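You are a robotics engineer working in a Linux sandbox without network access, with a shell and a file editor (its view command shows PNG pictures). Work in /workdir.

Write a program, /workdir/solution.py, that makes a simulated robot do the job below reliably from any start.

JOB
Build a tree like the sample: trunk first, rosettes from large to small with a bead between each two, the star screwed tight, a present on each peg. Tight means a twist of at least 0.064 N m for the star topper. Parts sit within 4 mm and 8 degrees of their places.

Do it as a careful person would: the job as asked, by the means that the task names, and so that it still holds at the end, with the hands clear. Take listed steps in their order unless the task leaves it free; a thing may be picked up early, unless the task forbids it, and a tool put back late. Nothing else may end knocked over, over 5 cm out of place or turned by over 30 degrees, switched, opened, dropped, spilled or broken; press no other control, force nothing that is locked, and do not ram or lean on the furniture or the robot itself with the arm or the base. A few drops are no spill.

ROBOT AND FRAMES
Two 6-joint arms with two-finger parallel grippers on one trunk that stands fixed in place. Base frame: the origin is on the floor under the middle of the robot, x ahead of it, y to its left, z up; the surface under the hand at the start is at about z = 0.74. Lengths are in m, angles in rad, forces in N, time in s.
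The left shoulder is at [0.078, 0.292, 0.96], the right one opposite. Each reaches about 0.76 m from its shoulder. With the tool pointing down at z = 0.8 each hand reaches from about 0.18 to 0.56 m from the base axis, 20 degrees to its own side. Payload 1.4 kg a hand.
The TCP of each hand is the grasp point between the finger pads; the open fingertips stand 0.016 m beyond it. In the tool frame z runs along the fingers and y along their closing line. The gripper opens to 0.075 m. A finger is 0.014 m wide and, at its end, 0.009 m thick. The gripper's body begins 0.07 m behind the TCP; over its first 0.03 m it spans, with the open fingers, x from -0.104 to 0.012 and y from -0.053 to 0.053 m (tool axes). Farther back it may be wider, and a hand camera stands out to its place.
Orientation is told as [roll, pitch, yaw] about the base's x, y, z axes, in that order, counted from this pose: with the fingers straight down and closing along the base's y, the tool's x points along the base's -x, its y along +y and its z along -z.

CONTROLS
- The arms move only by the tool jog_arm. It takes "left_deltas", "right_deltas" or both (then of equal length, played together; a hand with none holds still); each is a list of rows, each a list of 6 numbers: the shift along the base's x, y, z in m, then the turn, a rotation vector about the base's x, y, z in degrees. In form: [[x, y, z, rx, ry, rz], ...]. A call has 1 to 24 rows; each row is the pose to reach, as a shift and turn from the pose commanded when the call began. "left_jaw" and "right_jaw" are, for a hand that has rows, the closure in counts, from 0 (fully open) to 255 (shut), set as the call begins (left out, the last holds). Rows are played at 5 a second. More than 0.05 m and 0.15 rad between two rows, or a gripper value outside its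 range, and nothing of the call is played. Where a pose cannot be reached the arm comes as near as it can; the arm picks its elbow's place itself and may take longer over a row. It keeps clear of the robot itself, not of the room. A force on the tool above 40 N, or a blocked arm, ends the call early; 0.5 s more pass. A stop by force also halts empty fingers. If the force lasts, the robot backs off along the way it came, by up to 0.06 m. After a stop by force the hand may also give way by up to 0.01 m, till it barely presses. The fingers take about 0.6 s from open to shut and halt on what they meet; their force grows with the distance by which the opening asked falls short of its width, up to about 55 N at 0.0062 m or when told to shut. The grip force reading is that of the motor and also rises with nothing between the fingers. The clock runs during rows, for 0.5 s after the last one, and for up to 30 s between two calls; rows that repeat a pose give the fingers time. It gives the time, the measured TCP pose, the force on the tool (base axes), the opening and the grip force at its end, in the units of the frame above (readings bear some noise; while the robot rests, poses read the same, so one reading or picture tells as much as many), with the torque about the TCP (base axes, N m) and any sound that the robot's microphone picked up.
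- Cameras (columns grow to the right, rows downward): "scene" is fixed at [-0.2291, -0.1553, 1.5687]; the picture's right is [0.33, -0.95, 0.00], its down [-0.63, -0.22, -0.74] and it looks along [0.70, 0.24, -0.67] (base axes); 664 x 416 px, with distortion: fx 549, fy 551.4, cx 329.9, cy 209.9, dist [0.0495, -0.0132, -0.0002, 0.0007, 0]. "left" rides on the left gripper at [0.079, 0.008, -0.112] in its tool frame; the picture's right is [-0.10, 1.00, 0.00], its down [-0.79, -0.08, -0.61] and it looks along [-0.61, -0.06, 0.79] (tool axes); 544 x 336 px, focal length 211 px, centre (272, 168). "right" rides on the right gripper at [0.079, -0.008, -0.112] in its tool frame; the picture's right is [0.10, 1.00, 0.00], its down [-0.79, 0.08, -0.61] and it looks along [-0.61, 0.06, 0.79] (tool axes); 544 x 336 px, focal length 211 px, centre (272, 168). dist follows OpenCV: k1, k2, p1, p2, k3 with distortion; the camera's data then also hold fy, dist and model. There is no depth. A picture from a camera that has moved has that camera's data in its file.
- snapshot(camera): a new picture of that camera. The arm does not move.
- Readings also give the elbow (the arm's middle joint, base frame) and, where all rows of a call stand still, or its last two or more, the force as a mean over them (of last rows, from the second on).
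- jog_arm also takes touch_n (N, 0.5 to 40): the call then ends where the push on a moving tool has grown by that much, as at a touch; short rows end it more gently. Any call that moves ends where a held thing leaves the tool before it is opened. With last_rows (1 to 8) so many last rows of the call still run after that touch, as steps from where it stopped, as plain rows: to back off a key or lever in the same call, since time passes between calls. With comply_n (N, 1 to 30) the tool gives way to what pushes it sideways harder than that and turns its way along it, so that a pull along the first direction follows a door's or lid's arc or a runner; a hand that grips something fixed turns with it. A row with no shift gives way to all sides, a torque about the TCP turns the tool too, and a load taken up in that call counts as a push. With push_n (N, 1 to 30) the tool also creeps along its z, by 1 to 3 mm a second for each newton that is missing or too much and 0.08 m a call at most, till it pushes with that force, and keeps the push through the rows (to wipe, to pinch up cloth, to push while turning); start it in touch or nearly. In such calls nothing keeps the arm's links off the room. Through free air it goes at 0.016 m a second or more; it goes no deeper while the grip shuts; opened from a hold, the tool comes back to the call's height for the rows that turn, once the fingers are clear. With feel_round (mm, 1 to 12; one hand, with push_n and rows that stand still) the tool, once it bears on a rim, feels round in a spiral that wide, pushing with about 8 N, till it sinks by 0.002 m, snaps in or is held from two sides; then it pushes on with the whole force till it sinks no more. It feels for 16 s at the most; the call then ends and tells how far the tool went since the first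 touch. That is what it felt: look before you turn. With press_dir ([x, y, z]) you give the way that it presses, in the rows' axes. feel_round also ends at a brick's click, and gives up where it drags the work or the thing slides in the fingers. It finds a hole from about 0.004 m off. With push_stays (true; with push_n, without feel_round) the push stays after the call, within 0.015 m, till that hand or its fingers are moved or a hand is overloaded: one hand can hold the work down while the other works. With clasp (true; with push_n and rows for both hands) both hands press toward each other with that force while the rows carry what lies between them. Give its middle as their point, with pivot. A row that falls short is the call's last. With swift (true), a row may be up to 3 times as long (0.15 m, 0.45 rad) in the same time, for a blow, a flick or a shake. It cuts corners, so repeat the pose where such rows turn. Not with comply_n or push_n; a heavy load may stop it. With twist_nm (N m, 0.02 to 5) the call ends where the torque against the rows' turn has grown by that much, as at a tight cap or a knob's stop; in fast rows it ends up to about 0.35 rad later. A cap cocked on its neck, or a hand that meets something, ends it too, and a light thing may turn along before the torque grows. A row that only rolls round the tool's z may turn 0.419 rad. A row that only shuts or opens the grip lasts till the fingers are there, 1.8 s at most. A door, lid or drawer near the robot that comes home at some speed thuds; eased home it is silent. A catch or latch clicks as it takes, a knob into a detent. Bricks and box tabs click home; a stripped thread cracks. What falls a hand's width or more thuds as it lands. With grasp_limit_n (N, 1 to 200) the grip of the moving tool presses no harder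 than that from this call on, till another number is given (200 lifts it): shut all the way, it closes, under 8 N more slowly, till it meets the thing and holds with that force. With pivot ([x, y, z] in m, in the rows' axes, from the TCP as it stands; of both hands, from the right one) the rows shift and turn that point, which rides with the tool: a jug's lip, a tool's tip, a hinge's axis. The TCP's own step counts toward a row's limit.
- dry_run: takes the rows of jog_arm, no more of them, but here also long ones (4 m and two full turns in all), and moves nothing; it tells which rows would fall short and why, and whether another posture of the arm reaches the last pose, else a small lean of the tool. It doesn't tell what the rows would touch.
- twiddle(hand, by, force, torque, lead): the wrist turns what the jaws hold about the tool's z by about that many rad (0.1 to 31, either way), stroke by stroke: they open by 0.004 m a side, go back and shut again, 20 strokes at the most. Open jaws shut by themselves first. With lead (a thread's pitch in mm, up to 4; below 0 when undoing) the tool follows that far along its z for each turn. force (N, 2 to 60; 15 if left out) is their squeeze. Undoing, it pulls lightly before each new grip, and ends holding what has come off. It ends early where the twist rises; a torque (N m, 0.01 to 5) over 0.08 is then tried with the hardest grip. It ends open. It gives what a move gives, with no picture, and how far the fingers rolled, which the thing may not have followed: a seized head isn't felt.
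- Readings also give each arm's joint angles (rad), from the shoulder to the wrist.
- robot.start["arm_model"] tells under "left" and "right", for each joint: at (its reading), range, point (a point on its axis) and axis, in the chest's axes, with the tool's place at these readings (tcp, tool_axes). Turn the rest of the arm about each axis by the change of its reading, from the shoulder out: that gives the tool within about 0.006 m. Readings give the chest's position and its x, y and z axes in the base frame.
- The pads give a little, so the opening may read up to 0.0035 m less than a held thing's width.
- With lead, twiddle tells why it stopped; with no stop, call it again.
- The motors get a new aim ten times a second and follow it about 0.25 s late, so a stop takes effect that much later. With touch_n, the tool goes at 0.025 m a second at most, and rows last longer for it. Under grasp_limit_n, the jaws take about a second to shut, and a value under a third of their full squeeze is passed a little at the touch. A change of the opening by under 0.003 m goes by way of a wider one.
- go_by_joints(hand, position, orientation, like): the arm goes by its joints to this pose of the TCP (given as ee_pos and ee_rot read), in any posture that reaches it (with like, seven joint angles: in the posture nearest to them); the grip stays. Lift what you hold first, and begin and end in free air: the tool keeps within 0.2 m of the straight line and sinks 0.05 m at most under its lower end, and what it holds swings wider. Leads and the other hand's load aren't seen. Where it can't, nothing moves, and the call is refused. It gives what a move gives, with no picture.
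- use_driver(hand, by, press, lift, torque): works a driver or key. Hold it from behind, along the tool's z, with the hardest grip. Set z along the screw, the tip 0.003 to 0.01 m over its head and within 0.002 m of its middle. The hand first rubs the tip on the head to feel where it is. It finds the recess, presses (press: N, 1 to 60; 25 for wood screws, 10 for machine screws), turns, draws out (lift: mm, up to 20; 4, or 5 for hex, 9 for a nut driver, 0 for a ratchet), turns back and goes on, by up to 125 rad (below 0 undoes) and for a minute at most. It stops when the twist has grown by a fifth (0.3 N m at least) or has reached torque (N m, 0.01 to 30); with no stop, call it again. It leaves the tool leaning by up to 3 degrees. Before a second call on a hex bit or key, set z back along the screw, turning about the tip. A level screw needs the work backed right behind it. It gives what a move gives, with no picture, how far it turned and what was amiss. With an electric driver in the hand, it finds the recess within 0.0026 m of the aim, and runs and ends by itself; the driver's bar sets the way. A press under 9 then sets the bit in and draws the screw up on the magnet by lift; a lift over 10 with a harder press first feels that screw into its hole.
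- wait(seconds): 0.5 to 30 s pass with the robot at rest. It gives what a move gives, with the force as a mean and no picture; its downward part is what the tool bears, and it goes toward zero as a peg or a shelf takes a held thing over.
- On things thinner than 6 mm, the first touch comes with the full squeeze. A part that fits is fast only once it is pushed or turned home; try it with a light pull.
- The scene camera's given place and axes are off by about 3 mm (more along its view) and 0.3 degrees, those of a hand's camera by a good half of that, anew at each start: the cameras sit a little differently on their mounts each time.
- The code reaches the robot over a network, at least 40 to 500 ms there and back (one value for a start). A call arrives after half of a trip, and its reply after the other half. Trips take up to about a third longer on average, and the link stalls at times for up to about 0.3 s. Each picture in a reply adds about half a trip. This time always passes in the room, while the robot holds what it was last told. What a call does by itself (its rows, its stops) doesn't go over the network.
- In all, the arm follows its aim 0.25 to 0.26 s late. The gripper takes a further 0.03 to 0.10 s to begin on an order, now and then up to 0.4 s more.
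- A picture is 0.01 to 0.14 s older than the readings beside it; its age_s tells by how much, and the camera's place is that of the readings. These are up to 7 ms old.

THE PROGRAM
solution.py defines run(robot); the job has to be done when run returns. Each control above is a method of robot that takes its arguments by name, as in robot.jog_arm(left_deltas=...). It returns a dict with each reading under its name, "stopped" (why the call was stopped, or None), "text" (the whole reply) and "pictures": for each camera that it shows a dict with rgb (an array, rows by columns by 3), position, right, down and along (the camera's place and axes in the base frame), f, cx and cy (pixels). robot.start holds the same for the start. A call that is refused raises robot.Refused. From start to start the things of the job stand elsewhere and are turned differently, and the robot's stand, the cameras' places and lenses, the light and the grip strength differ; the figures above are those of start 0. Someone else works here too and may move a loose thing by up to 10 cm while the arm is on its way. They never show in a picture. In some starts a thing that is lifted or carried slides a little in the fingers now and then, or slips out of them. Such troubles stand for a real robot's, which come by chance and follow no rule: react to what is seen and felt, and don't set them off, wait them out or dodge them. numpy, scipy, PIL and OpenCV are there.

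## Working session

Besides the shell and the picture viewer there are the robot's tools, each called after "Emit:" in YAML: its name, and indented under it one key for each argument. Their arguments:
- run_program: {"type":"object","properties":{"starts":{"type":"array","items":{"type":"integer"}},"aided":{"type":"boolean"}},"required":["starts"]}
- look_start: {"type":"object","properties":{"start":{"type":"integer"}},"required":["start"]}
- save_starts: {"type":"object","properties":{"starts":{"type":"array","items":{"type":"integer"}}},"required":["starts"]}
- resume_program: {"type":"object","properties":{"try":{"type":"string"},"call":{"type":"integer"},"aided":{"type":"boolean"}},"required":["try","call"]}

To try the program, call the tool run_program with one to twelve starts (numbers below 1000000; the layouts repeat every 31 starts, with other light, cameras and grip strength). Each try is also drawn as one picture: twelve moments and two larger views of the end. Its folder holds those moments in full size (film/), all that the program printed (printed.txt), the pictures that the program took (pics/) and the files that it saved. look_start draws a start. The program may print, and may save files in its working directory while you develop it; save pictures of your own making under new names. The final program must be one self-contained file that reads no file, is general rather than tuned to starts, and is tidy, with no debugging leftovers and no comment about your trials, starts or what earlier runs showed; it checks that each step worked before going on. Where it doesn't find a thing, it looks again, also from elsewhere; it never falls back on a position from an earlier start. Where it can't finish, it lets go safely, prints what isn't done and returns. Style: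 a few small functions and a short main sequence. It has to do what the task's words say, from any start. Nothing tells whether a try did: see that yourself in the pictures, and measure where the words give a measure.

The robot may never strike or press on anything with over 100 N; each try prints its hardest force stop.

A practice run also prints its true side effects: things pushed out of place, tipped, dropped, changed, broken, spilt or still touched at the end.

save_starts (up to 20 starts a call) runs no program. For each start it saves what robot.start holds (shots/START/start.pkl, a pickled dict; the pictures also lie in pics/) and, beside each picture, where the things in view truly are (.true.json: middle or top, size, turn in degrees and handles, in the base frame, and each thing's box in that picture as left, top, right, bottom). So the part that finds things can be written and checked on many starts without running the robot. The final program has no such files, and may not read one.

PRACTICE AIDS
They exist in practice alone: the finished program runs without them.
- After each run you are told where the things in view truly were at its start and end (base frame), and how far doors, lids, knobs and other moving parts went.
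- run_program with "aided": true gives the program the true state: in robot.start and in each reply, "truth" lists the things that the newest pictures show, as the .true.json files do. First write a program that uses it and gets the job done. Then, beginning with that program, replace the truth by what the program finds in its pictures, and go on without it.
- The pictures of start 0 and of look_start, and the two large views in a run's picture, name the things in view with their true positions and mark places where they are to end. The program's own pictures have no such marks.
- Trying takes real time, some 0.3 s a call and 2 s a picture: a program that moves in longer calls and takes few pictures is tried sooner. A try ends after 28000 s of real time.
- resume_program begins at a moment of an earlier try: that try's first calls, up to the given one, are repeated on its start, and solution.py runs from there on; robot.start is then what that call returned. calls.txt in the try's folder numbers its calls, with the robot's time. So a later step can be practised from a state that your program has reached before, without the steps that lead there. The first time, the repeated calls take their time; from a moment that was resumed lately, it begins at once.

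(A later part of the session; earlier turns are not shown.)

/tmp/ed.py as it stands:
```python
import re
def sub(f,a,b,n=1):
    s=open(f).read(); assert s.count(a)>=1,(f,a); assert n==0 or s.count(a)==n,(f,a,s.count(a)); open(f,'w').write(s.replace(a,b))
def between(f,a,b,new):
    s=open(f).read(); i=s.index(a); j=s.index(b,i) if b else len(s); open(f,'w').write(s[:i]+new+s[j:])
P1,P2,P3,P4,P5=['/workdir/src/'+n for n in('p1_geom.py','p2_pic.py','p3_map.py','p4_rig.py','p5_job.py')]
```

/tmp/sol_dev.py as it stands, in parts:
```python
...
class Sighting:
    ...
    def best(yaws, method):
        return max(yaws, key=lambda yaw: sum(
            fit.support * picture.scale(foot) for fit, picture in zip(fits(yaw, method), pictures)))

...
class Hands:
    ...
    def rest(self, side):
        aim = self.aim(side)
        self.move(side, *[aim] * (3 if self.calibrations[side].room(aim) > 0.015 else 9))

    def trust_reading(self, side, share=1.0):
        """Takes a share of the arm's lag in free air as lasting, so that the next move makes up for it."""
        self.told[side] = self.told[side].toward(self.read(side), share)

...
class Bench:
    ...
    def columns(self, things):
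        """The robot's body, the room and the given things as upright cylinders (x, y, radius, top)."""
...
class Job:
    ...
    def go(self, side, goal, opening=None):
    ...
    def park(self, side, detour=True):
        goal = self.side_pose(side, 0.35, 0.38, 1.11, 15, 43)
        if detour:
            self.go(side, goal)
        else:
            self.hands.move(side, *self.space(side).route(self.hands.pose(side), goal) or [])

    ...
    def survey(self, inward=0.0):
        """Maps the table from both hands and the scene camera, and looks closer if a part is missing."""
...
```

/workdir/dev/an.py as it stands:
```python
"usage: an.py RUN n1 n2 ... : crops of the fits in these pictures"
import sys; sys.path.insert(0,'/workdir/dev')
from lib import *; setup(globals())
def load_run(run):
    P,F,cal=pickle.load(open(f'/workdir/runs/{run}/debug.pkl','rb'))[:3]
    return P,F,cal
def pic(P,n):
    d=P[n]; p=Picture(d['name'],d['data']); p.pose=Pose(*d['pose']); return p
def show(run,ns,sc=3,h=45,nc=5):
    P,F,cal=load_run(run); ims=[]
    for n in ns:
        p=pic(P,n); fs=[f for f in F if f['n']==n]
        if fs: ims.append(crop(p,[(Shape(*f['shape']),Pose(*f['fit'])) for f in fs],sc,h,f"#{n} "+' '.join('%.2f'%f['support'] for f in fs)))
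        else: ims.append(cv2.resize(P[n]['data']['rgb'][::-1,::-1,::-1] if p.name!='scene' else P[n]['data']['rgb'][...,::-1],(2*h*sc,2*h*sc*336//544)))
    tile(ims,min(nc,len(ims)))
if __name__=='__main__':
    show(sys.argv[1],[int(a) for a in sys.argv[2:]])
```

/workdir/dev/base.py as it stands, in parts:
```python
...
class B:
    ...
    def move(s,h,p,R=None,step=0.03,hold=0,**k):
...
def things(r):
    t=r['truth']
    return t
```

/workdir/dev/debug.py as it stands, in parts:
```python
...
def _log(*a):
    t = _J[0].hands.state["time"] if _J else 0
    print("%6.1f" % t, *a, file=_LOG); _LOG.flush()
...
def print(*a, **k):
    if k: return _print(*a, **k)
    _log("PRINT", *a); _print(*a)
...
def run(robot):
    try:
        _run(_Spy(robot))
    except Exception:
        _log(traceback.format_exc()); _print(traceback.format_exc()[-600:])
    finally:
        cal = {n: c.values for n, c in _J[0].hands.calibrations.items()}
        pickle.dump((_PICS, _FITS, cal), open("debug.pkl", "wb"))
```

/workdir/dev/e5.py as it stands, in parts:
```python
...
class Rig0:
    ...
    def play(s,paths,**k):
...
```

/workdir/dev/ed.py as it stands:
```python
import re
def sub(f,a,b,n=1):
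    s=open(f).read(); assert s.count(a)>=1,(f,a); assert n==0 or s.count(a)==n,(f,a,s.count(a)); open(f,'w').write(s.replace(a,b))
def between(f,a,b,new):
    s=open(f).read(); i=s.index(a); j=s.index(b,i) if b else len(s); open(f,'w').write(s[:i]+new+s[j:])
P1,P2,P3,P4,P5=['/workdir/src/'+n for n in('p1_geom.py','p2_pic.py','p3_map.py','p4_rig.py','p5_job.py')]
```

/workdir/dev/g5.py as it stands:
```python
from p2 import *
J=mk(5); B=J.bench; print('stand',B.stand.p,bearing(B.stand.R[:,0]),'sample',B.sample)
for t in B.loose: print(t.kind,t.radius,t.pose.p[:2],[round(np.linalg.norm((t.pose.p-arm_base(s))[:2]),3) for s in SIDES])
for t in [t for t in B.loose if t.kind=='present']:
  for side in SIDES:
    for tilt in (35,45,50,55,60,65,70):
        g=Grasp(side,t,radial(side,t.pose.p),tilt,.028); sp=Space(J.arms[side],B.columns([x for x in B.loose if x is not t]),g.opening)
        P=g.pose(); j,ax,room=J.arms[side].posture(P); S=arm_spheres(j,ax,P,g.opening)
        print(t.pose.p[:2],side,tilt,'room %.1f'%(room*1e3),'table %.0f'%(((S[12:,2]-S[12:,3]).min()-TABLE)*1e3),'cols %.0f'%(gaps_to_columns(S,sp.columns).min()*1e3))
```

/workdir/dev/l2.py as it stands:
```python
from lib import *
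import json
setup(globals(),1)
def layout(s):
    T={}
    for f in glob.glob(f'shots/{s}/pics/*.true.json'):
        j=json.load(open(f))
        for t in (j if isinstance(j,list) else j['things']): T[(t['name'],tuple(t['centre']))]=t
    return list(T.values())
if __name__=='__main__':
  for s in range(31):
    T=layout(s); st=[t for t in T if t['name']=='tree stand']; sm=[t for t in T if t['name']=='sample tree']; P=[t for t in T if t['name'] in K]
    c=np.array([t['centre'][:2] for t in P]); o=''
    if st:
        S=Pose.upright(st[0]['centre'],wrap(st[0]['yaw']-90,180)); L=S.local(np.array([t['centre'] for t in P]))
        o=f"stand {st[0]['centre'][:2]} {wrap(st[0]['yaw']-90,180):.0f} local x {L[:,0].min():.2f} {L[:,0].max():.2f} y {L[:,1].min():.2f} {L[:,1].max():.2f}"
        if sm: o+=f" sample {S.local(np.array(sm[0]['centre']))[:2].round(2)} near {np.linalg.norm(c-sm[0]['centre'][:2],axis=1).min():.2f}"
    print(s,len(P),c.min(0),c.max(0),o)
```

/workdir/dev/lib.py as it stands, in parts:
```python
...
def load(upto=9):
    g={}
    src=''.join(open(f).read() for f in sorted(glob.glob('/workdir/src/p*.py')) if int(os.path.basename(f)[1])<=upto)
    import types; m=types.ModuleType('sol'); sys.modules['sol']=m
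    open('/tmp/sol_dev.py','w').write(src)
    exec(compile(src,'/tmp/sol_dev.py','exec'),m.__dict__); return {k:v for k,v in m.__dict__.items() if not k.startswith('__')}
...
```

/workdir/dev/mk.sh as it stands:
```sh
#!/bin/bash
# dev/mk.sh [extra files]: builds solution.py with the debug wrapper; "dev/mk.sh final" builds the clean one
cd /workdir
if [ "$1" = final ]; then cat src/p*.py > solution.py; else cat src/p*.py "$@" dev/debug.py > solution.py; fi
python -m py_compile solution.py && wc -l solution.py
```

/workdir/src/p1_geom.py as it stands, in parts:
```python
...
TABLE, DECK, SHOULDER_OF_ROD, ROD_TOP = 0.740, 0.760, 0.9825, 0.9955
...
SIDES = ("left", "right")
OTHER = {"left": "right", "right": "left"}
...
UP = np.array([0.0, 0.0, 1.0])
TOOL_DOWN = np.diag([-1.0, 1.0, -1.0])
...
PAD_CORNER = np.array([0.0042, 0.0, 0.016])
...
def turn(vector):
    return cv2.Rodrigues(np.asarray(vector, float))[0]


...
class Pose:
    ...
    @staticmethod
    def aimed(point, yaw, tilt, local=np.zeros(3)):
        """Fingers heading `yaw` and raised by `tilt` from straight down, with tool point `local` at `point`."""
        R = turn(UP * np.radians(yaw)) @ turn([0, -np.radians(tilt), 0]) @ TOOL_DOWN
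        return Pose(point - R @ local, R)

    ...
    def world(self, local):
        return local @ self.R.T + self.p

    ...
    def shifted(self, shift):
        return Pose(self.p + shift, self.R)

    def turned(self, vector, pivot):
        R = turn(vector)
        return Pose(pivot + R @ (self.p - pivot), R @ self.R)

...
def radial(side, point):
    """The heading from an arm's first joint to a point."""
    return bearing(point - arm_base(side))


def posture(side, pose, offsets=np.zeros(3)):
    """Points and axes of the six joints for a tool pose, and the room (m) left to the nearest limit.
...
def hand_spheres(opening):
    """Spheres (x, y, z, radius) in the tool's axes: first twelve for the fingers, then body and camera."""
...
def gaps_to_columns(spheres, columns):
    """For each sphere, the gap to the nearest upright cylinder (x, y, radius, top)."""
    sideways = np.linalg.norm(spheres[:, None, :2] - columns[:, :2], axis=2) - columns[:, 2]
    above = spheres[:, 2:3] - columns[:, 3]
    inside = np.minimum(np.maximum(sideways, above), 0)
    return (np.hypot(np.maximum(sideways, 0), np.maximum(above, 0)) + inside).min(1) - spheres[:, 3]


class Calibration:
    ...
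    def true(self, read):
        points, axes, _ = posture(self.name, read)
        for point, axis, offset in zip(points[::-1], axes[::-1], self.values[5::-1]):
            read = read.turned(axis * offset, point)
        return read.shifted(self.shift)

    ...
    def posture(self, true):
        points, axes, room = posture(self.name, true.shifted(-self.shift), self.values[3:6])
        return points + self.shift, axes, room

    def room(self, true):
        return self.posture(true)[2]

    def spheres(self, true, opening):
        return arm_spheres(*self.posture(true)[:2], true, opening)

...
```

```bash
cd /workdir; cat > dev/mv.py <<'E'
import glob,re,ast,numpy as np
for d in sorted(glob.glob('runs/0[12]*_start*')):
    try: L=[l for l in open(d+'/log.txt') if ' SURVEY ' in l]
    except Exception: continue
    S=[ast.literal_eval(l[l.index("[('"):]) if "[('" in l else [] for l in L]
    for a,b in zip(S,S[1:]):
        for t in b:
            if all(u[0]!=t[0] or np.hypot(u[2]-t[2],u[3]-t[3])>20 for u in a):
                c=[u for u in a if u[0]==t[0] and abs(u[1]-t[1])<5 and all(v[0]!=u[0] or np.hypot(u[2]-v[2],u[3]-v[3])>20 for v in b)]
                if not c: continue
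                u=min(c,key=lambda u:np.hypot(u[2]-t[2],u[3]-t[3]))
                dd=lambda t:int(np.hypot(t[2]-60,abs(t[3])-300))
                print(d[5:],t[:2],u[2:],'->',t[2:],'move',int(np.hypot(u[2]-t[2],u[3]-t[3])),'reach',dd(u),dd(t))
E
python dev/mv.py
cat > dev/far.py <<'E'
import json,glob,numpy as np
rows=[]
for n in range(31):
    seen={}
    for f in glob.glob(f'shots/{n}/**/*.true.json',recursive=True):
        j=json.load(open(f)); j=j if isinstance(j,list) else j.get('things',j)
        for t in j: seen[(t['name'],round(t['centre'][0],2),round(t['centre'][1],2))]=t
    st=[t for t in seen.values() if t['name']=='tree stand']
    r=[(int(1e3*np.hypot(t['centre'][0]-.06,abs(t['centre'][1])-.3)),t['name'][:12]) for t in seen.values() if 'sample' not in t['name'] and any(k in t['name'] for k in ('bead','rosette','present','trunk','star'))]
    print(n,sorted(r)[::-1][:3])
E
python dev/far.py
```

```text
014_start4 ('pr', 14) (581, -60) -> (616, -60) move 35 reach 573 605
017_start1 ('pr', 14) (669, -60) -> (582, 84) move 168 reach 654 564
017_start1 ('pr', 14) (650, -119) -> (659, -182) move 63 reach 617 610
017_start13 ('ro', 68) (649, 94) -> (701, 58) move 63 reach 623 685
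017_start13 ('pr', 14) (641, -140) -> (538, 114) move 274 reach 602 512
017_start13 ('pr', 14) (538, 112) -> (558, 177) move 68 reach 513 512
017_start18 ('pr', 14) (671, -133) -> (522, -279) move 208 reach 633 462
017_start18 ('pr', 14) (671, -133) -> (678, -152) move 20 reach 633 635
018_start34 ('be', 11) (486, 227) -> (469, 312) move 86 reach 432 409
018_start35 ('pr', 14) (585, -60) -> (623, -60) move 38 reach 577 612
018_start39 ('be', 11) (396, -50) -> (412, -26) move 28 reach 418 446
018_start41 ('pr', 14) (578, -77) -> (425, 16) move 179 reach 563 462
018_start42 ('ro', 43) (407, -401) -> (356, -371) move 59 reach 361 304
019_start50 ('pr', 14) (653, -64) -> (427, 63) move 259 reach 638 436
019_start51 ('ro', 43) (557, -316) -> (512, -293) move 50 reach 497 452
019_start52 ('pr', 14) (661, -92) -> (539, -378) move 310 reach 635 485
019_start52 ('pr', 14) (660, -29) -> (654, 22) move 51 reach 658 655
019_start53 ('pr', 14) (626, -84) -> (639, -122) move 40 reach 605 605
019_start54 ('pr', 14) (642, -113) -> (539, 65) move 205 reach 611 533
019_start54 ('tr', 15) (400, -185) -> (402, -133) move 52 reach 358 380
019_start55 ('pr', 14) (649, -85) -> (638, -22) move 63 reach 627 641
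019_start56 ('pr', 14) (679, -51) -> (663, -80) move 33 reach 667 641
019_start57 ('be', 11) (317, -15) -> (299, -42) move 32 reach 383 351
021_start60 ('pr', 14) (622, -72) -> (539, 43) move 141 reach 606 543
021_start60 ('ro', 52) (494, 274) -> (566, 267) move 72 reach 434 507
021_start60 ('pr', 14) (672, -85) -> (635, -179) move 101 reach 648 587
021_start61 ('be', 11) (331, 50) -> (317, 35) move 20 reach 368 369
021_start61 ('pr', 14) (647, 13) -> (365, 172) move 323 reach 653 330
021_start67 ('pr', 14) (717, 56) -> (567, -161) move 263 reach 700 525
021_start68 ('pr', 14) (672, -78) -> (532, -391) move 342 reach 651 480
021_start69 ('ro', 69) (637, 247) -> (697, 204) move 73 reach 579 644
021_start76 ('be', 11) (375, 56) -> (408, 33) move 40 reach 398 438
021_start78 ('ro', 70) (555, 254) -> (460, 256) move 95 reach 497 402
021_start80 ('pr', 14) (675, -133) -> (524, -279) move 210 reach 637 464
021_start80 ('pr', 14) (703, -77) -> (783, -131) move 96 reach 680 742
021_start89 ('ro', 51) (510, 302) -> (530, 350) move 52 reach 450 472
021_start90 ('pr', 14) (604, -134) -> (364, 21) move 285 reach 568 412
0 [(632, 'round presen'), (620, 'paper rosett'), (574, 'star topper')]
1 [(669, 'paper rosett'), (657, 'round presen'), (618, 'round presen')]
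2 [(640, 'paper rosett'), (630, 'round presen'), (589, 'paper rosett')]
3 [(633, 'paper rosett'), (622, 'round presen'), (567, 'paper rosett')]
4 [(627, 'paper rosett'), (577, 'round presen'), (551, 'round presen')]
5 [(731, 'round presen'), (705, 'round presen'), (668, 'paper rosett')]
6 [(689, 'paper rosett'), (652, 'round presen'), (583, 'star topper')]
7 [(616, 'round presen'), (580, 'paper rosett'), (544, 'paper rosett')]
8 [(642, 'round presen'), (603, 'paper rosett'), (598, 'round presen')]
9 [(644, 'round presen'), (635, 'paper rosett'), (585, 'paper rosett')]
10 [(567, 'round presen'), (567, 'paper rosett'), (512, 'round presen')]
11 [(641, 'round presen'), (600, 'round presen'), (558, 'paper rosett')]
12 [(639, 'paper rosett'), (612, 'round presen'), (532, 'paper rosett')]
13 [(660, 'round presen'), (627, 'paper rosett'), (607, 'round presen')]
14 [(682, 'round presen'), (667, 'round presen'), (621, 'paper rosett')]
15 [(633, 'round presen'), (587, 'paper rosett'), (579, 'round presen')]
16 [(608, 'round presen'), (557, 'round presen'), (498, 'paper rosett')]
17 [(640, 'paper rosett'), (617, 'round presen'), (617, 'round presen')]
18 [(684, 'round presen'), (644, 'star topper'), (640, 'round presen')]
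19 [(649, 'paper rosett'), (647, 'round presen'), (624, 'round presen')]
20 [(624, 'paper rosett'), (614, 'round presen'), (595, 'round presen')]
21 [(661, 'round presen'), (638, 'round presen'), (616, 'paper rosett')]
22 [(644, 'round presen'), (608, 'round presen'), (606, 'paper rosett')]
23 [(628, 'round presen'), (617, 'paper rosett'), (613, 'round presen')]
24 [(674, 'paper rosett'), (638, 'round presen'), (630, 'round presen')]
25 [(685, 'round presen'), (667, 'round presen'), (631, 'paper rosett')]
26 [(611, 'round presen'), (559, 'round presen'), (542, 'paper rosett')]
27 [(599, 'round presen'), (515, 'paper rosett'), (496, 'paper rosett')]
28 [(647, 'round presen'), (576, 'round presen'), (572, 'paper rosett')]
29 [(653, 'round presen'), (632, 'paper rosett'), (608, 'round presen')]
30 [(656, 'round presen'), (586, 'round presen'), (544, 'paper rosett')]
```

```bash
cd /workdir; cat > dev/r1.py <<'E'
import sys; sys.path.insert(0,'/workdir/dev')
from sim import *
side='right'
def pose(r,h,tilt,roll,off=0):
    P=Pose.aimed(np.array([.06+r,-.3,TABLE+h]),off,tilt,PAD_CORNER)
    return P.turned(P.R[:,2]*np.radians(roll),P.world(np.array([0,0,.016]))) if roll else P
for h in (.014,.018):
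  for roll in (0,20,30,40,60,90):
    out=[]
    for tilt in (53,56,59,62,65,68,72):
        r=max([r for r in np.arange(.6,.8,.001) if posture(side,pose(r,h,tilt,roll))[2]>.004],default=0)
        P=pose(r,h,tilt,roll); S=hand_spheres(.04); z=P.world(S[:,:3])[:,2]-S[:,3]-TABLE
        out.append('%d:%.0f(c%.0f b%.0f f%.0f)'%(tilt,r*1e3,z[-3:].min()*1e3,z[12:-3].min()*1e3,z[:12].min()*1e3))
    print(h,roll,*out)
E
OMP_NUM_THREADS=1 python dev/r1.py; cat dev/lib.py | head -60
```

```text
0.014 0 53:707(c11 b61 f16) 56:716(c2 b57 f16) 59:725(c-6 b53 f16) 62:733(c-14 b49 f16) 65:740(c-22 b44 f16) 68:747(c-30 b39 f16) 72:754(c-41 b33 f15)
0.014 20 53:708(c15 b50 f10) 56:718(c7 b46 f10) 59:726(c-2 b41 f10) 62:734(c-10 b36 f9) 65:741(c-18 b31 f9) 68:747(c-26 b26 f9) 72:754(c-36 b19 f8)
0.014 30 53:710(c20 b45 f7) 56:719(c12 b40 f7) 59:728(c4 b35 f6) 62:735(c-4 b30 f6) 65:742(c-12 b25 f6) 68:748(c-20 b20 f5) 72:754(c-30 b13 f5)
0.014 40 53:712(c26 b40 f5) 56:721(c19 b35 f4) 59:729(c11 b30 f4) 62:737(c3 b25 f3) 65:743(c-4 b20 f3) 68:749(c-12 b15 f2) 72:755(c-22 b8 f0)
0.014 60 53:718(c44 b33 f1) 56:726(c37 b27 f-0) 59:734(c30 b22 f-1) 62:740(c23 b17 f-1) 65:746(c16 b11 f-2) 68:751(c9 b6 f-3) 72:756(c-1 b-1 f-9)
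0.014 90 53:730(c78 b28 f-2) 56:736(c72 b22 f-3) 59:742(c66 b17 f-4) 62:747(c60 b11 f-5) 65:752(c54 b6 f-8) 68:755(c47 b0 f-11) 72:757(c39 b-7 f-15)
0.018 0 53:707(c15 b65 f20) 56:717(c6 b61 f20) 59:725(c-2 b57 f20) 62:734(c-10 b53 f20) 65:741(c-18 b48 f20) 68:747(c-26 b43 f20) 72:754(c-37 b37 f19)
0.018 20 53:708(c19 b54 f14) 56:718(c11 b50 f14) 59:727(c2 b45 f14) 62:734(c-6 b40 f13) 65:742(c-14 b35 f13) 68:748(c-22 b30 f13) 72:755(c-32 b23 f12)
0.018 30 53:710(c24 b49 f11) 56:719(c16 b44 f11) 59:728(c8 b39 f10) 62:736(c-0 b34 f10) 65:742(c-8 b29 f10) 68:748(c-16 b24 f9) 72:755(c-26 b17 f9)
0.018 40 53:712(c30 b44 f9) 56:721(c23 b39 f8) 59:730(c15 b34 f8) 62:737(c7 b29 f7) 65:744(c-0 b24 f7) 68:749(c-8 b19 f6) 72:755(c-18 b12 f4)
0.018 60 53:718(c48 b37 f5) 56:727(c41 b31 f4) 59:734(c34 b26 f3) 62:741(c27 b21 f3) 65:747(c20 b15 f2) 68:751(c13 b10 f1) 72:756(c3 b3 f-5)
0.018 90 53:730(c82 b32 f2) 56:737(c76 b26 f1) 59:743(c70 b21 f0) 62:748(c64 b15 f-1) 65:752(c58 b10 f-4) 68:756(c51 b4 f-7) 72:758(c43 b-3 f-11)
import glob,pickle,sys,os
def load(upto=9):
    g={}
    src=''.join(open(f).read() for f in sorted(glob.glob('/workdir/src/p*.py')) if int(os.path.basename(f)[1])<=upto)
    import types; m=types.ModuleType('sol'); sys.modules['sol']=m
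    open('/tmp/sol_dev.py','w').write(src)
    exec(compile(src,'/tmp/sol_dev.py','exec'),m.__dict__); return {k:v for k,v in m.__dict__.items() if not k.startswith('__')}
import numpy as np,cv2
np.set_printoptions(precision=4,suppress=True,linewidth=200)
def tile(ims,nc,f='/workdir/dev/a.png'):
    ims=list(ims); h=max(i.shape[0] for i in ims); w=max(i.shape[1] for i in ims)
    ims=[np.pad(i,((0,h-i.shape[0]),(0,w-i.shape[1]),(0,0))) for i in ims]
    while len(ims)%nc: ims.append(np.zeros_like(ims[0]))
    cv2.imwrite(f,np.vstack([np.hstack(ims[i:i+nc]) for i in range(0,len(ims),nc)]))
K={'tree trunk':'trunk','spacer bead':'bead','paper rosette':'rosette','round present':'present','star topper':'star'}
def setup(g,upto=9):
    g.update(load(upto)); globals().update(load(upto))
def readpose(st,h): return Pose(np.array(st[h+'_ee_pos']),Rotation.from_euler('xyz',st[h+'_ee_rot']).as_matrix()@TOOL_DOWN)
def crop(p,items,sc=5,h=32,text=''):
    "items: list of (shape,pose); crop round the first"
    px=[p.project(pose.world(outline(p,shape,pose)[0])) for shape,pose in items]
    c=np.round(px[0].mean(0) if len(px[0]) else p.project(items[0][1].p)).astype(int); c=np.clip(c,0,np.array(p.light.shape[::-1]))
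    im=np.pad((255*p.linear[:,:,::-1]**(1/2.2)).astype(np.uint8),((h,h),(h,h),(0,0)))[c[1]:c[1]+2*h,c[0]:c[0]+2*h]
    im=cv2.resize(im,None,fx=sc,fy=sc,interpolation=cv2.INTER_CUBIC)
    for u in (np.vstack(px)-c+h+.5)*sc-.5: cv2.circle(im,tuple(np.round(u).astype(int).tolist()),1,(255,255,0),-1)
    if p.name!='scene': im=im[::-1,::-1].copy()
    cv2.putText(im,text,(3,15),0,.5,(255,0,255)); return im
```

Emit:
look_start:
  start: 67

```text
time: 0.0
left_ee_pos: [0.3113, 0.1229, 0.9641]
left_ee_rot: [0.0, -0.005, -0.002]
left_wrist_force: [-0.6, -0.3, -0.1]
left_wrist_torque: [-0.01, 0.01, -0.01]
left_gripper_width: 0.0752
left_grip_force: 0.0
left_joint angles: [0.543, 0.274, 0.0, 1.576, 1.288, 1.574, 0.541]
left_elbow: [0.139, 0.2517, 1.2154]
right_ee_pos: [0.3057, -0.1318, 0.9906]
right_ee_rot: [0.002, 0.005, 0.0]
right_wrist_force: [0.0, -0.4, -0.8]
right_wrist_torque: [0.0, 0.0, 0.01]
right_gripper_width: 0.0749
right_grip_force: 0.0
right_joint angles: [0.524, 0.244, 0.0, 1.508, 1.391, 1.567, 0.524]
right_elbow: [0.1329, -0.258, 1.2155]
chest position: [0.0001, -0.0001, 0.9599]
chest axes: [[1.0, -0.0002, 0.0], [0.0002, 1.0, 0.0], [0.0, 0.0, 1.0]]
pictures: runs/022_start67/pics/000_scene.png, runs/022_start67/pics/000_right.png, runs/022_start67/pics/000_left.png
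```

View /workdir/runs/022_start67/pics/000_scene.png

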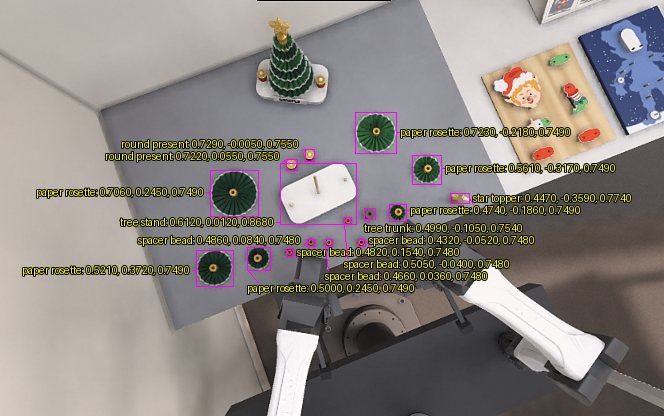

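```bash
cd /workdir; OMP_NUM_THREADS=1 python dev/g5.py; grep -E "SURVEY|TAKE|PRINT|SET" runs/021_start67/log.txt | cut -c1-220 | head -40
```

```text
stand [0.612  0.012  0.9955] -86.0 sample [0.942  0.012  0.9955]
trunk 0.015 [ 0.499 -0.105] [np.float64(0.597), np.float64(0.48)]
rosette 0.07 [0.706 0.245] [np.float64(0.648), np.float64(0.845)]
bead 0.011 [0.482 0.154] [np.float64(0.447), np.float64(0.62)]
rosette 0.061 [ 0.723 -0.218] [np.float64(0.841), np.float64(0.668)]
bead 0.011 [0.486 0.084] [np.float64(0.478), np.float64(0.574)]
rosette 0.052 [0.521 0.372] [np.float64(0.467), np.float64(0.815)]
bead 0.011 [ 0.505 -0.04 ] [np.float64(0.56), np.float64(0.515)]
rosette 0.043 [ 0.561 -0.317] [np.float64(0.795), np.float64(0.501)]
bead 0.011 [0.466 0.036] [np.float64(0.484), np.float64(0.527)]
rosette 0.034 [0.5   0.245] [np.float64(0.443), np.float64(0.7)]
bead 0.011 [ 0.432 -0.052] [np.float64(0.512), np.float64(0.447)]
rosette 0.026 [ 0.474 -0.186] [np.float64(0.638), np.float64(0.429)]
present 0.014 [0.722 0.055] [np.float64(0.706), np.float64(0.751)]
present 0.014 [ 0.729 -0.005] [np.float64(0.735), np.float64(0.731)]
star 0.0245 [ 0.447 -0.359] [np.float64(0.764), np.float64(0.391)]
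[0.722 0.055] left 35 room -65.2 table 58 cols 16
[0.722 0.055] left 45 room -24.8 table 32 cols 12
[0.722 0.055] left 50 room -6.6 table 19 cols -1
[0.722 0.055] left 55 room 10.0 table 5 cols -15
[0.722 0.055] left 60 room 24.6 table -9 cols -29
[0.722 0.055] left 65 room 36.9 table -22 cols -29
[0.722 0.055] left 70 room 46.7 table -36 cols -29
[0.722 0.055] right 35 room -110.4 table 58 cols -26
[0.722 0.055] right 45 room -70.1 table 32 cols -18
[0.722 0.055] right 50 room -51.9 table 19 cols -24
[0.722 0.055] right 55 room -35.3 table 5 cols -20
[0.722 0.055] right 60 room -20.6 table -9 cols -29
[0.722 0.055] right 65 room -8.1 table -22 cols -42
[0.722 0.055] right 70 room 1.9 table -36 cols -49
[ 0.729 -0.005] left 35 room -94.5 table 58 cols -10
[ 0.729 -0.005] left 45 room -54.2 table 32 cols -3
[ 0.729 -0.005] left 50 room -35.9 table 19 cols -5
[ 0.729 -0.005] left 55 room -19.4 table 5 cols -15
[ 0.729 -0.005] left 60 room -4.7 table -9 cols -29
[ 0.729 -0.005] left 65 room 7.7 table -22 cols -42
[ 0.729 -0.005] left 70 room 17.6 table -36 cols -56
[ 0.729 -0.005] right 35 room -90.4 table 58 cols 12
[ 0.729 -0.005] right 45 room -50.1 table 32 cols 12
[ 0.729 -0.005] right 50 room -31.8 table 19 cols -1
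[ 0.729 -0.005] right 55 room -15.3 table 5 cols -15
[ 0.729 -0.005] right 60 room -0.6 table -9 cols -29
[ 0.729 -0.005] right 65 room 11.8 table -22 cols -40
[ 0.729 -0.005] right 70 room 21.7 table -36 cols -42
  20.7 SURVEY 7 True [613.6, 12.5, 995.5] yaw 94.0 [('be', 11, 480, 154), ('be', 11, 485, 85), ('ro', 27, 474, -187), ('tr', 15, 498, -105), ('be', 11, 431, -53), ('be', 11, 465, 36), ('pr', 14, 725, -4), ('ro', 52, 519,
  58.3 TAKE present r14 left yaw-20 tilt 53 gap 11 [722.6, 49.6, 742.4] call 25
  91.2 SET DOWN at [560.0, -160.0, 740.0]
 100.5 TAKE trunk r15 left yaw+0 tilt 50 gap 14 [499.7, -107.7, 745.0] call 42
 147.7 TAKE rosette r69 left yaw+0 tilt 50 gap 13 [709.3, 245.1, 741.3] call 70
 205.0 TAKE bead r11 left yaw+0 tilt 47 gap 16 [484.4, 152.1, 739.8] call 106
 246.2 TAKE rosette r62 right yaw-0 tilt 50 gap 17 [724.6, -215.7, 738.5] call 133
 304.2 TAKE bead r11 left yaw+0 tilt 47 gap 16 [433.1, -55.8, 743.2] call 169
 350.1 TAKE rosette r52 left yaw+0 tilt 50 gap 17 [524.4, 371.3, 739.5] call 198
 402.6 TAKE bead r11 left yaw+0 tilt 47 gap 16 [504.9, -42.9, 743.0] call 233
 443.4 TAKE rosette r43 right yaw-30 tilt 50 gap 15 [564.3, -317.9, 737.9] call 260
 493.3 TAKE bead r11 left yaw-10 tilt 47 gap 12 [486.2, 82.1, 741.3] call 293
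 538.7 TAKE rosette r34 left yaw+0 tilt 50 gap 17 [502.5, 243.6, 739.6] call 322
 578.3 TAKE bead r11 left yaw+0 tilt 47 gap 16 [466.9, 33.1, 742.1] call 349
 617.2 TAKE rosette r27 left yaw+0 tilt 50 gap 17 [476.2, -193.2, 745.2] call 377
 655.9 TAKE star r25 right yaw+57 tilt 59 gap 15 [448.3, -358.1, 739.3] call 406
1202.0 SURVEY 106 True [618.4, 17.4, 995.5] yaw 84.0 [('pr', 14, 567, -161), ('pr', 14, 725, -3)]
1215.9 TAKE present r14 right yaw-0 tilt 47 gap 27 [569.7, -159.0, 738.5] call 631
1253.0 PRINT Trouble: no hand can get at the part.
1298.5 SURVEY 125 True [618.4, 17.4, 995.5] yaw 84.0 [('pr', 14, 725, -3)]
1298.5 PRINT Trouble: no hand can get at the part.
1344.1 SURVEY 137 False [618.4, 17.4, 995.5] yaw 84.0 []
1344.1 PRINT Trouble: the part is not to be seen.
1384.7 SURVEY 149 True [618.4, 17.4, 995.5] yaw 84.0 [('pr', 14, 725, -4)]
1384.7 PRINT Trouble: no hand can get at the part.
1427.4 SURVEY 161 True [618.4, 17.4, 995.5] yaw 84.0 [('pr', 14, 725, -4)]
1427.4 PRINT Trouble: no hand can get at the part.
1472.9 SURVEY 173 False [618.4, 17.4, 995.5] yaw 84.0 []
1472.9 PRINT Trouble: the part is not to be seen.
1517.6 SURVEY 185 False [618.4, 17.4, 995.5] yaw 84.0 []
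1517.6 PRINT Trouble: the part is not to be seen.
1531.4 PRINT Not done: the second present
```

```bash
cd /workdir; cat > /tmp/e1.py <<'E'
import sys; sys.path.insert(0,'/tmp')
from ed import *
sub(P1,'''    def aimed(point, yaw, tilt, local=np.zeros(3)):
        """Fingers heading `yaw` and raised by `tilt` from straight down, with tool point `local` at `point`."""
        R = turn(UP * np.radians(yaw)) @ turn([0, -np.radians(tilt), 0]) @ TOOL_DOWN
''','''    def aimed(point, yaw, tilt, local=np.zeros(3), roll=0.0):
        """Fingers heading `yaw` and raised by `tilt` from straight down, with tool point `local` at `point`."""
        R = turn(UP * np.radians(yaw)) @ turn([0, -np.radians(tilt), 0]) @ TOOL_DOWN @ turn(UP * np.radians(roll))
''')
E
python /tmp/e1.py
cat > dev/x2.py <<'E'

def run(robot):
    job=Job(robot); H=job.hands; B=job.bench; job.survey()
    for side in SIDES:
        job.park(OTHER[side])
        cols=B.columns(B.things()); best=[]
        for x in np.arange(.45,.72,.02):
            for y in np.arange(-.46,.46,.02):
                p=np.array([x,y,TABLE+.02]); gs=[]
                for roll in (-40,0,40):
                    P=Pose.aimed(p,radial(side,p),66,PAD_CORNER,roll); gs.append(min(gaps_to_columns(job.arms[side].spheres(P,0),cols).min(),job.arms[side].room(P)/2))
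                best.append((min(gs),x,y))
        g,x,y=max(best); _log('spot',side,g,x,y)
        for tilt,roll in ((45,0),(62,0),(70,0),(70,35),(70,-35),(74,50),(74,-50)):
            p=np.array([x,y,TABLE]); P=Pose.aimed(p,radial(side,p),tilt,PAD_CORNER,roll)
            def low(P):
                S=hand_spheres(0); z=P.world(S[:,:3])[:,2]-S[:,3]-TABLE
                return z[-3:].min(),z[12:-3].min(),P.world(PAD_CORNER)[2]-TABLE
            P=P.shifted(-UP*min(low(P)))
            if tilt==45: job.go(side,P.shifted(UP*.04),0)
            H.move(side,P.shifted(UP*.04),P.shifted(UP*.018),step=.01); H.rest(side); H.trust_reading(side,1)
            out=[]
            for k in range(14):
                if H.play(side,[P.shifted(UP*(.012-.003*k))],step=.003): break
                L=low(H.pose(side)); out.append(L)
                if len(out)>4 and np.min(np.array(out[-4])-np.array(L))<.002: break
            _log('ENV',side,tilt,roll,'cam',*['%.1f'%(o[0]*1e3) for o in out],'| body %.1f tip %.1f'%(out[-1][1]*1e3,out[-1][2]*1e3),'tips',*['%.1f'%(o[2]*1e3) for o in out[-4:]],'F',H.state[side+'_wrist_force'],'T',H.state[side+'_wrist_torque'])
            H.play(side,[P.shifted(UP*.05)],step=.015)
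E
python - <<'E'
import sys; sys.path.insert(0,'/tmp')
from ed import *
f='/workdir/dev/debug.py'
sub(f,'''        pickle.dump((_PICS, _FITS, cal), open("debug.pkl", "wb"))''','''        for d in _PICS: d["data"] = dict(d["data"], rgb=cv2.imencode(".png", d["data"]["rgb"])[1].tobytes())
        pickle.dump((_PICS, _FITS, cal), open("debug.pkl", "wb"))''')
sub('/workdir/dev/an.py',"    return P,F,cal\n","    for d in P:\n        if isinstance(d['data']['rgb'],bytes): d['data']['rgb']=cv2.imdecode(np.frombuffer(d['data']['rgb'],np.uint8),1)\n    return P,F,cal\n")
E
dev/mk.sh dev/x2.py
```

```text
1669 solution.py
```

Emit:
run_program:
  starts: [0]
  aided: true

```text
start 0: the program ran to its end; ended at 248 s after 203 calls; force stops 0; side effects: none; picture: runs/023_start0/film.png
truly, at the start (base frame, m): tree stand middle [0.489, 0.07, 0.868], turned -88.0 degrees; tree trunk middle [0.362, -0.124, 0.754], turned -62.0 degrees; paper rosette middle [0.59, 0.304, 0.749], turned -72.0 degrees; spacer bead middle [0.469, 0.258, 0.748], turned -96.0 degrees; paper rosette middle [0.642, -0.086, 0.749], turned -96.0 degrees; spacer bead middle [0.356, 0.189, 0.748], turned 107.0 degrees; paper rosette middle [0.47, 0.486, 0.749], turned -123.0 degrees; spacer bead middle [0.342, 0.093, 0.748], turned -99.0 degrees; paper rosette middle [0.536, -0.283, 0.749], turned 65.0 degrees; spacer bead middle [0.446, -0.079, 0.748], turned -61.0 degrees; paper rosette middle [0.382, 0.267, 0.749], turned -103.0 degrees; spacer bead middle [0.331, 0.013, 0.748], turned -93.0 degrees; paper rosette middle [0.487, -0.167, 0.749], turned -94.0 degrees; round present middle [0.61, 0.146, 0.755], turned -51.0 degrees; round present middle [0.637, 0.041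, 0.755], turned 43.0 degrees; star topper middle [0.634, -0.286, 0.774], turned 124.0 degrees
truly, at the end (base frame, m): tree stand middle [0.489, 0.07, 0.868], turned -88.0 degrees; tree trunk middle [0.362, -0.124, 0.754], turned -62.0 degrees; paper rosette middle [0.59, 0.304, 0.749], turned -72.0 degrees; spacer bead middle [0.469, 0.258, 0.748], turned -96.0 degrees; paper rosette middle [0.642, -0.086, 0.749], turned -96.0 degrees; spacer bead middle [0.356, 0.189, 0.748], turned 107.0 degrees; paper rosette middle [0.47, 0.486, 0.749], turned -123.0 degrees; spacer bead middle [0.342, 0.093, 0.748], turned -99.0 degrees; paper rosette middle [0.536, -0.283, 0.749], turned 65.0 degrees; spacer bead middle [0.446, -0.079, 0.748], turned -61.0 degrees; paper rosette middle [0.382, 0.267, 0.749], turned -103.0 degrees; spacer bead middle [0.331, 0.013, 0.748], turned -93.0 degrees; paper rosette middle [0.487, -0.167, 0.749], turned -94.0 degrees; round present middle [0.61, 0.146, 0.755], turned -51.0 degrees; round present middle [0.637, 0.041, 0.755], turned 43.0 degrees; star topper middle [0.634, -0.286, 0.774], turned 124.0 degrees
```

```bash
cd /workdir; grep -E "ENV|spot|CALL|Trace|Error" runs/023_start0/log.txt | cut -c1-260; ls -la runs/023_start0
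```

```text
  41.3 spot left 0.015051829826785327 0.53 0.42000000000000076
  55.3 ENV left 45 0 cam 30.7 27.9 23.3 21.4 18.5 17.8 16.9 16.2 | body 56.8 tip 0.6 tips 1.1 0.6 0.7 0.6 F [0.8, -0.5, 1.8] T [-0.01, -0.01, 0.0]
  67.4 ENV left 62 0 cam 11.5 8.7 6.1 4.4 1.6 -2.9 -5.5 -7.1 -7.2 -7.2 | body 55.2 tip 20.3 tips 22.0 20.4 20.3 20.3 F [-4.6, -1.7, 11.7] T [-0.49, 1.76, 0.03]
  79.5 ENV left 70 0 cam 13.3 10.3 6.1 2.5 0.3 -2.8 -5.5 -5.5 -5.6 -5.9 | body 66.2 tip 44.6 tips 45.0 45.0 44.9 44.6 F [-8.0, -0.6, 15.4] T [-0.72, 2.56, -0.07]
  92.7 ENV left 70 35 cam 12.8 10.1 6.0 3.8 0.3 -3.3 -6.8 -9.6 -9.4 -9.4 | body 25.9 tip 29.3 tips 29.9 27.4 28.5 29.3 F [-1.7, -1.0, 4.7] T [-0.04, 0.86, 0.39]
 104.3 ENV left 70 -35 cam 12.0 9.0 6.2 2.8 -0.2 -0.5 -0.3 | body 34.8 tip 37.3 tips 38.8 35.7 36.1 37.3 F [-2.4, -0.2, 7.8] T [-0.4, 0.9, -0.18]
 120.0 ENV left 74 50 cam 11.3 7.7 4.8 2.6 -0.9 -3.5 -6.5 -8.6 -12.0 -12.5 -12.9 -13.1 | body 2.6 tip 23.0 tips 21.2 22.4 22.7 23.0 F [-2.0, -1.1, 5.0] T [0.05, 0.74, 0.36]
 131.6 ENV left 74 -50 cam 12.0 9.8 6.1 2.3 1.9 1.9 | body 18.8 tip 37.4 tips 39.1 35.6 36.2 37.4 F [-2.6, 0.4, 4.4] T [-0.28, 0.48, -0.24]
 136.6 spot right 0.044655404132277726 0.5900000000000001 -0.46
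 152.9 ENV right 45 0 cam 28.3 25.3 22.8 20.9 17.4 14.8 14.6 13.5 12.8 | body 53.6 tip -2.7 tips -2.0 -2.2 -2.7 -2.7 F [-3.2, 1.5, 4.3] T [0.0, 0.02, -0.04]
 168.2 ENV right 62 0 cam 11.4 8.0 5.5 3.6 -1.3 -3.7 -6.8 -8.9 -8.9 -9.1 -9.7 | body 52.6 tip 17.8 tips 18.7 18.7 18.5 17.8 F [-4.8, 1.9, 9.1] T [0.44, 1.52, 0.01]
 183.4 ENV right 70 0 cam 11.6 8.2 5.9 2.2 0.7 -2.2 -5.5 -7.9 -8.1 -8.1 -8.4 | body 63.3 tip 40.9 tips 41.4 41.2 41.2 40.9 F [-6.0, 2.4, 10.8] T [0.6, 1.88, 0.06]
 197.1 ENV right 70 35 cam 12.7 10.8 7.2 4.3 1.4 -1.1 -2.8 -3.0 -3.1 | body 32.1 tip 34.4 tips 35.5 34.5 34.7 34.4 F [-3.5, -0.4, 5.7] T [0.4, 0.91, 0.27]
 213.8 ENV right 70 -35 cam 12.3 9.7 6.4 3.8 -0.8 -3.5 -6.4 -8.9 -11.1 -10.7 -11.3 | body 24.0 tip 27.4 tips 27.9 26.3 27.4 27.4 F [-2.9, 1.2, 5.7] T [0.05, 0.69, -0.27]
 227.8 ENV right 74 50 cam 11.6 8.7 6.3 3.7 1.1 -0.7 -0.7 -1.0 | body 15.1 tip 34.7 tips 34.1 33.5 34.5 34.7 F [-4.0, -0.1, 5.7] T [0.33, 0.56, 0.3]
 246.1 ENV right 74 -50 cam 12.7 9.2 6.5 4.1 1.5 -1.6 -5.7 -8.6 -11.6 -13.5 -13.4 -13.5 | body 3.4 tip 21.4 tips 21.4 19.5 20.7 21.4 F [-0.9, 0.2, 2.0] T [-0.03, 0.25, -0.04]
total 3236
drwxr-xr-x  4 agent agent    4096 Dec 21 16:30 .
drwxr-xr-x 79 agent agent    4096 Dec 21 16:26 ..
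-rw-r--r--  1 agent agent    3876 Jan  1  1970 calls.txt
-rw-r--r--  1 agent agent 1894269 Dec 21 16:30 debug.pkl
drwxr-xr-x  2 agent agent    4096 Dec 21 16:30 film
-rw-r--r--  1 agent agent 1267655 Jan  1  1970 film.png
-rw-r--r--  1 agent agent   34079 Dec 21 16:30 log.txt
drwxr-xr-x  2 agent agent    4096 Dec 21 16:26 pics
-rw-r--r--  1 agent agent       0 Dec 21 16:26 printed.txt
-rw-r--r--  1 agent agent   85134 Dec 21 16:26 solution.py
```

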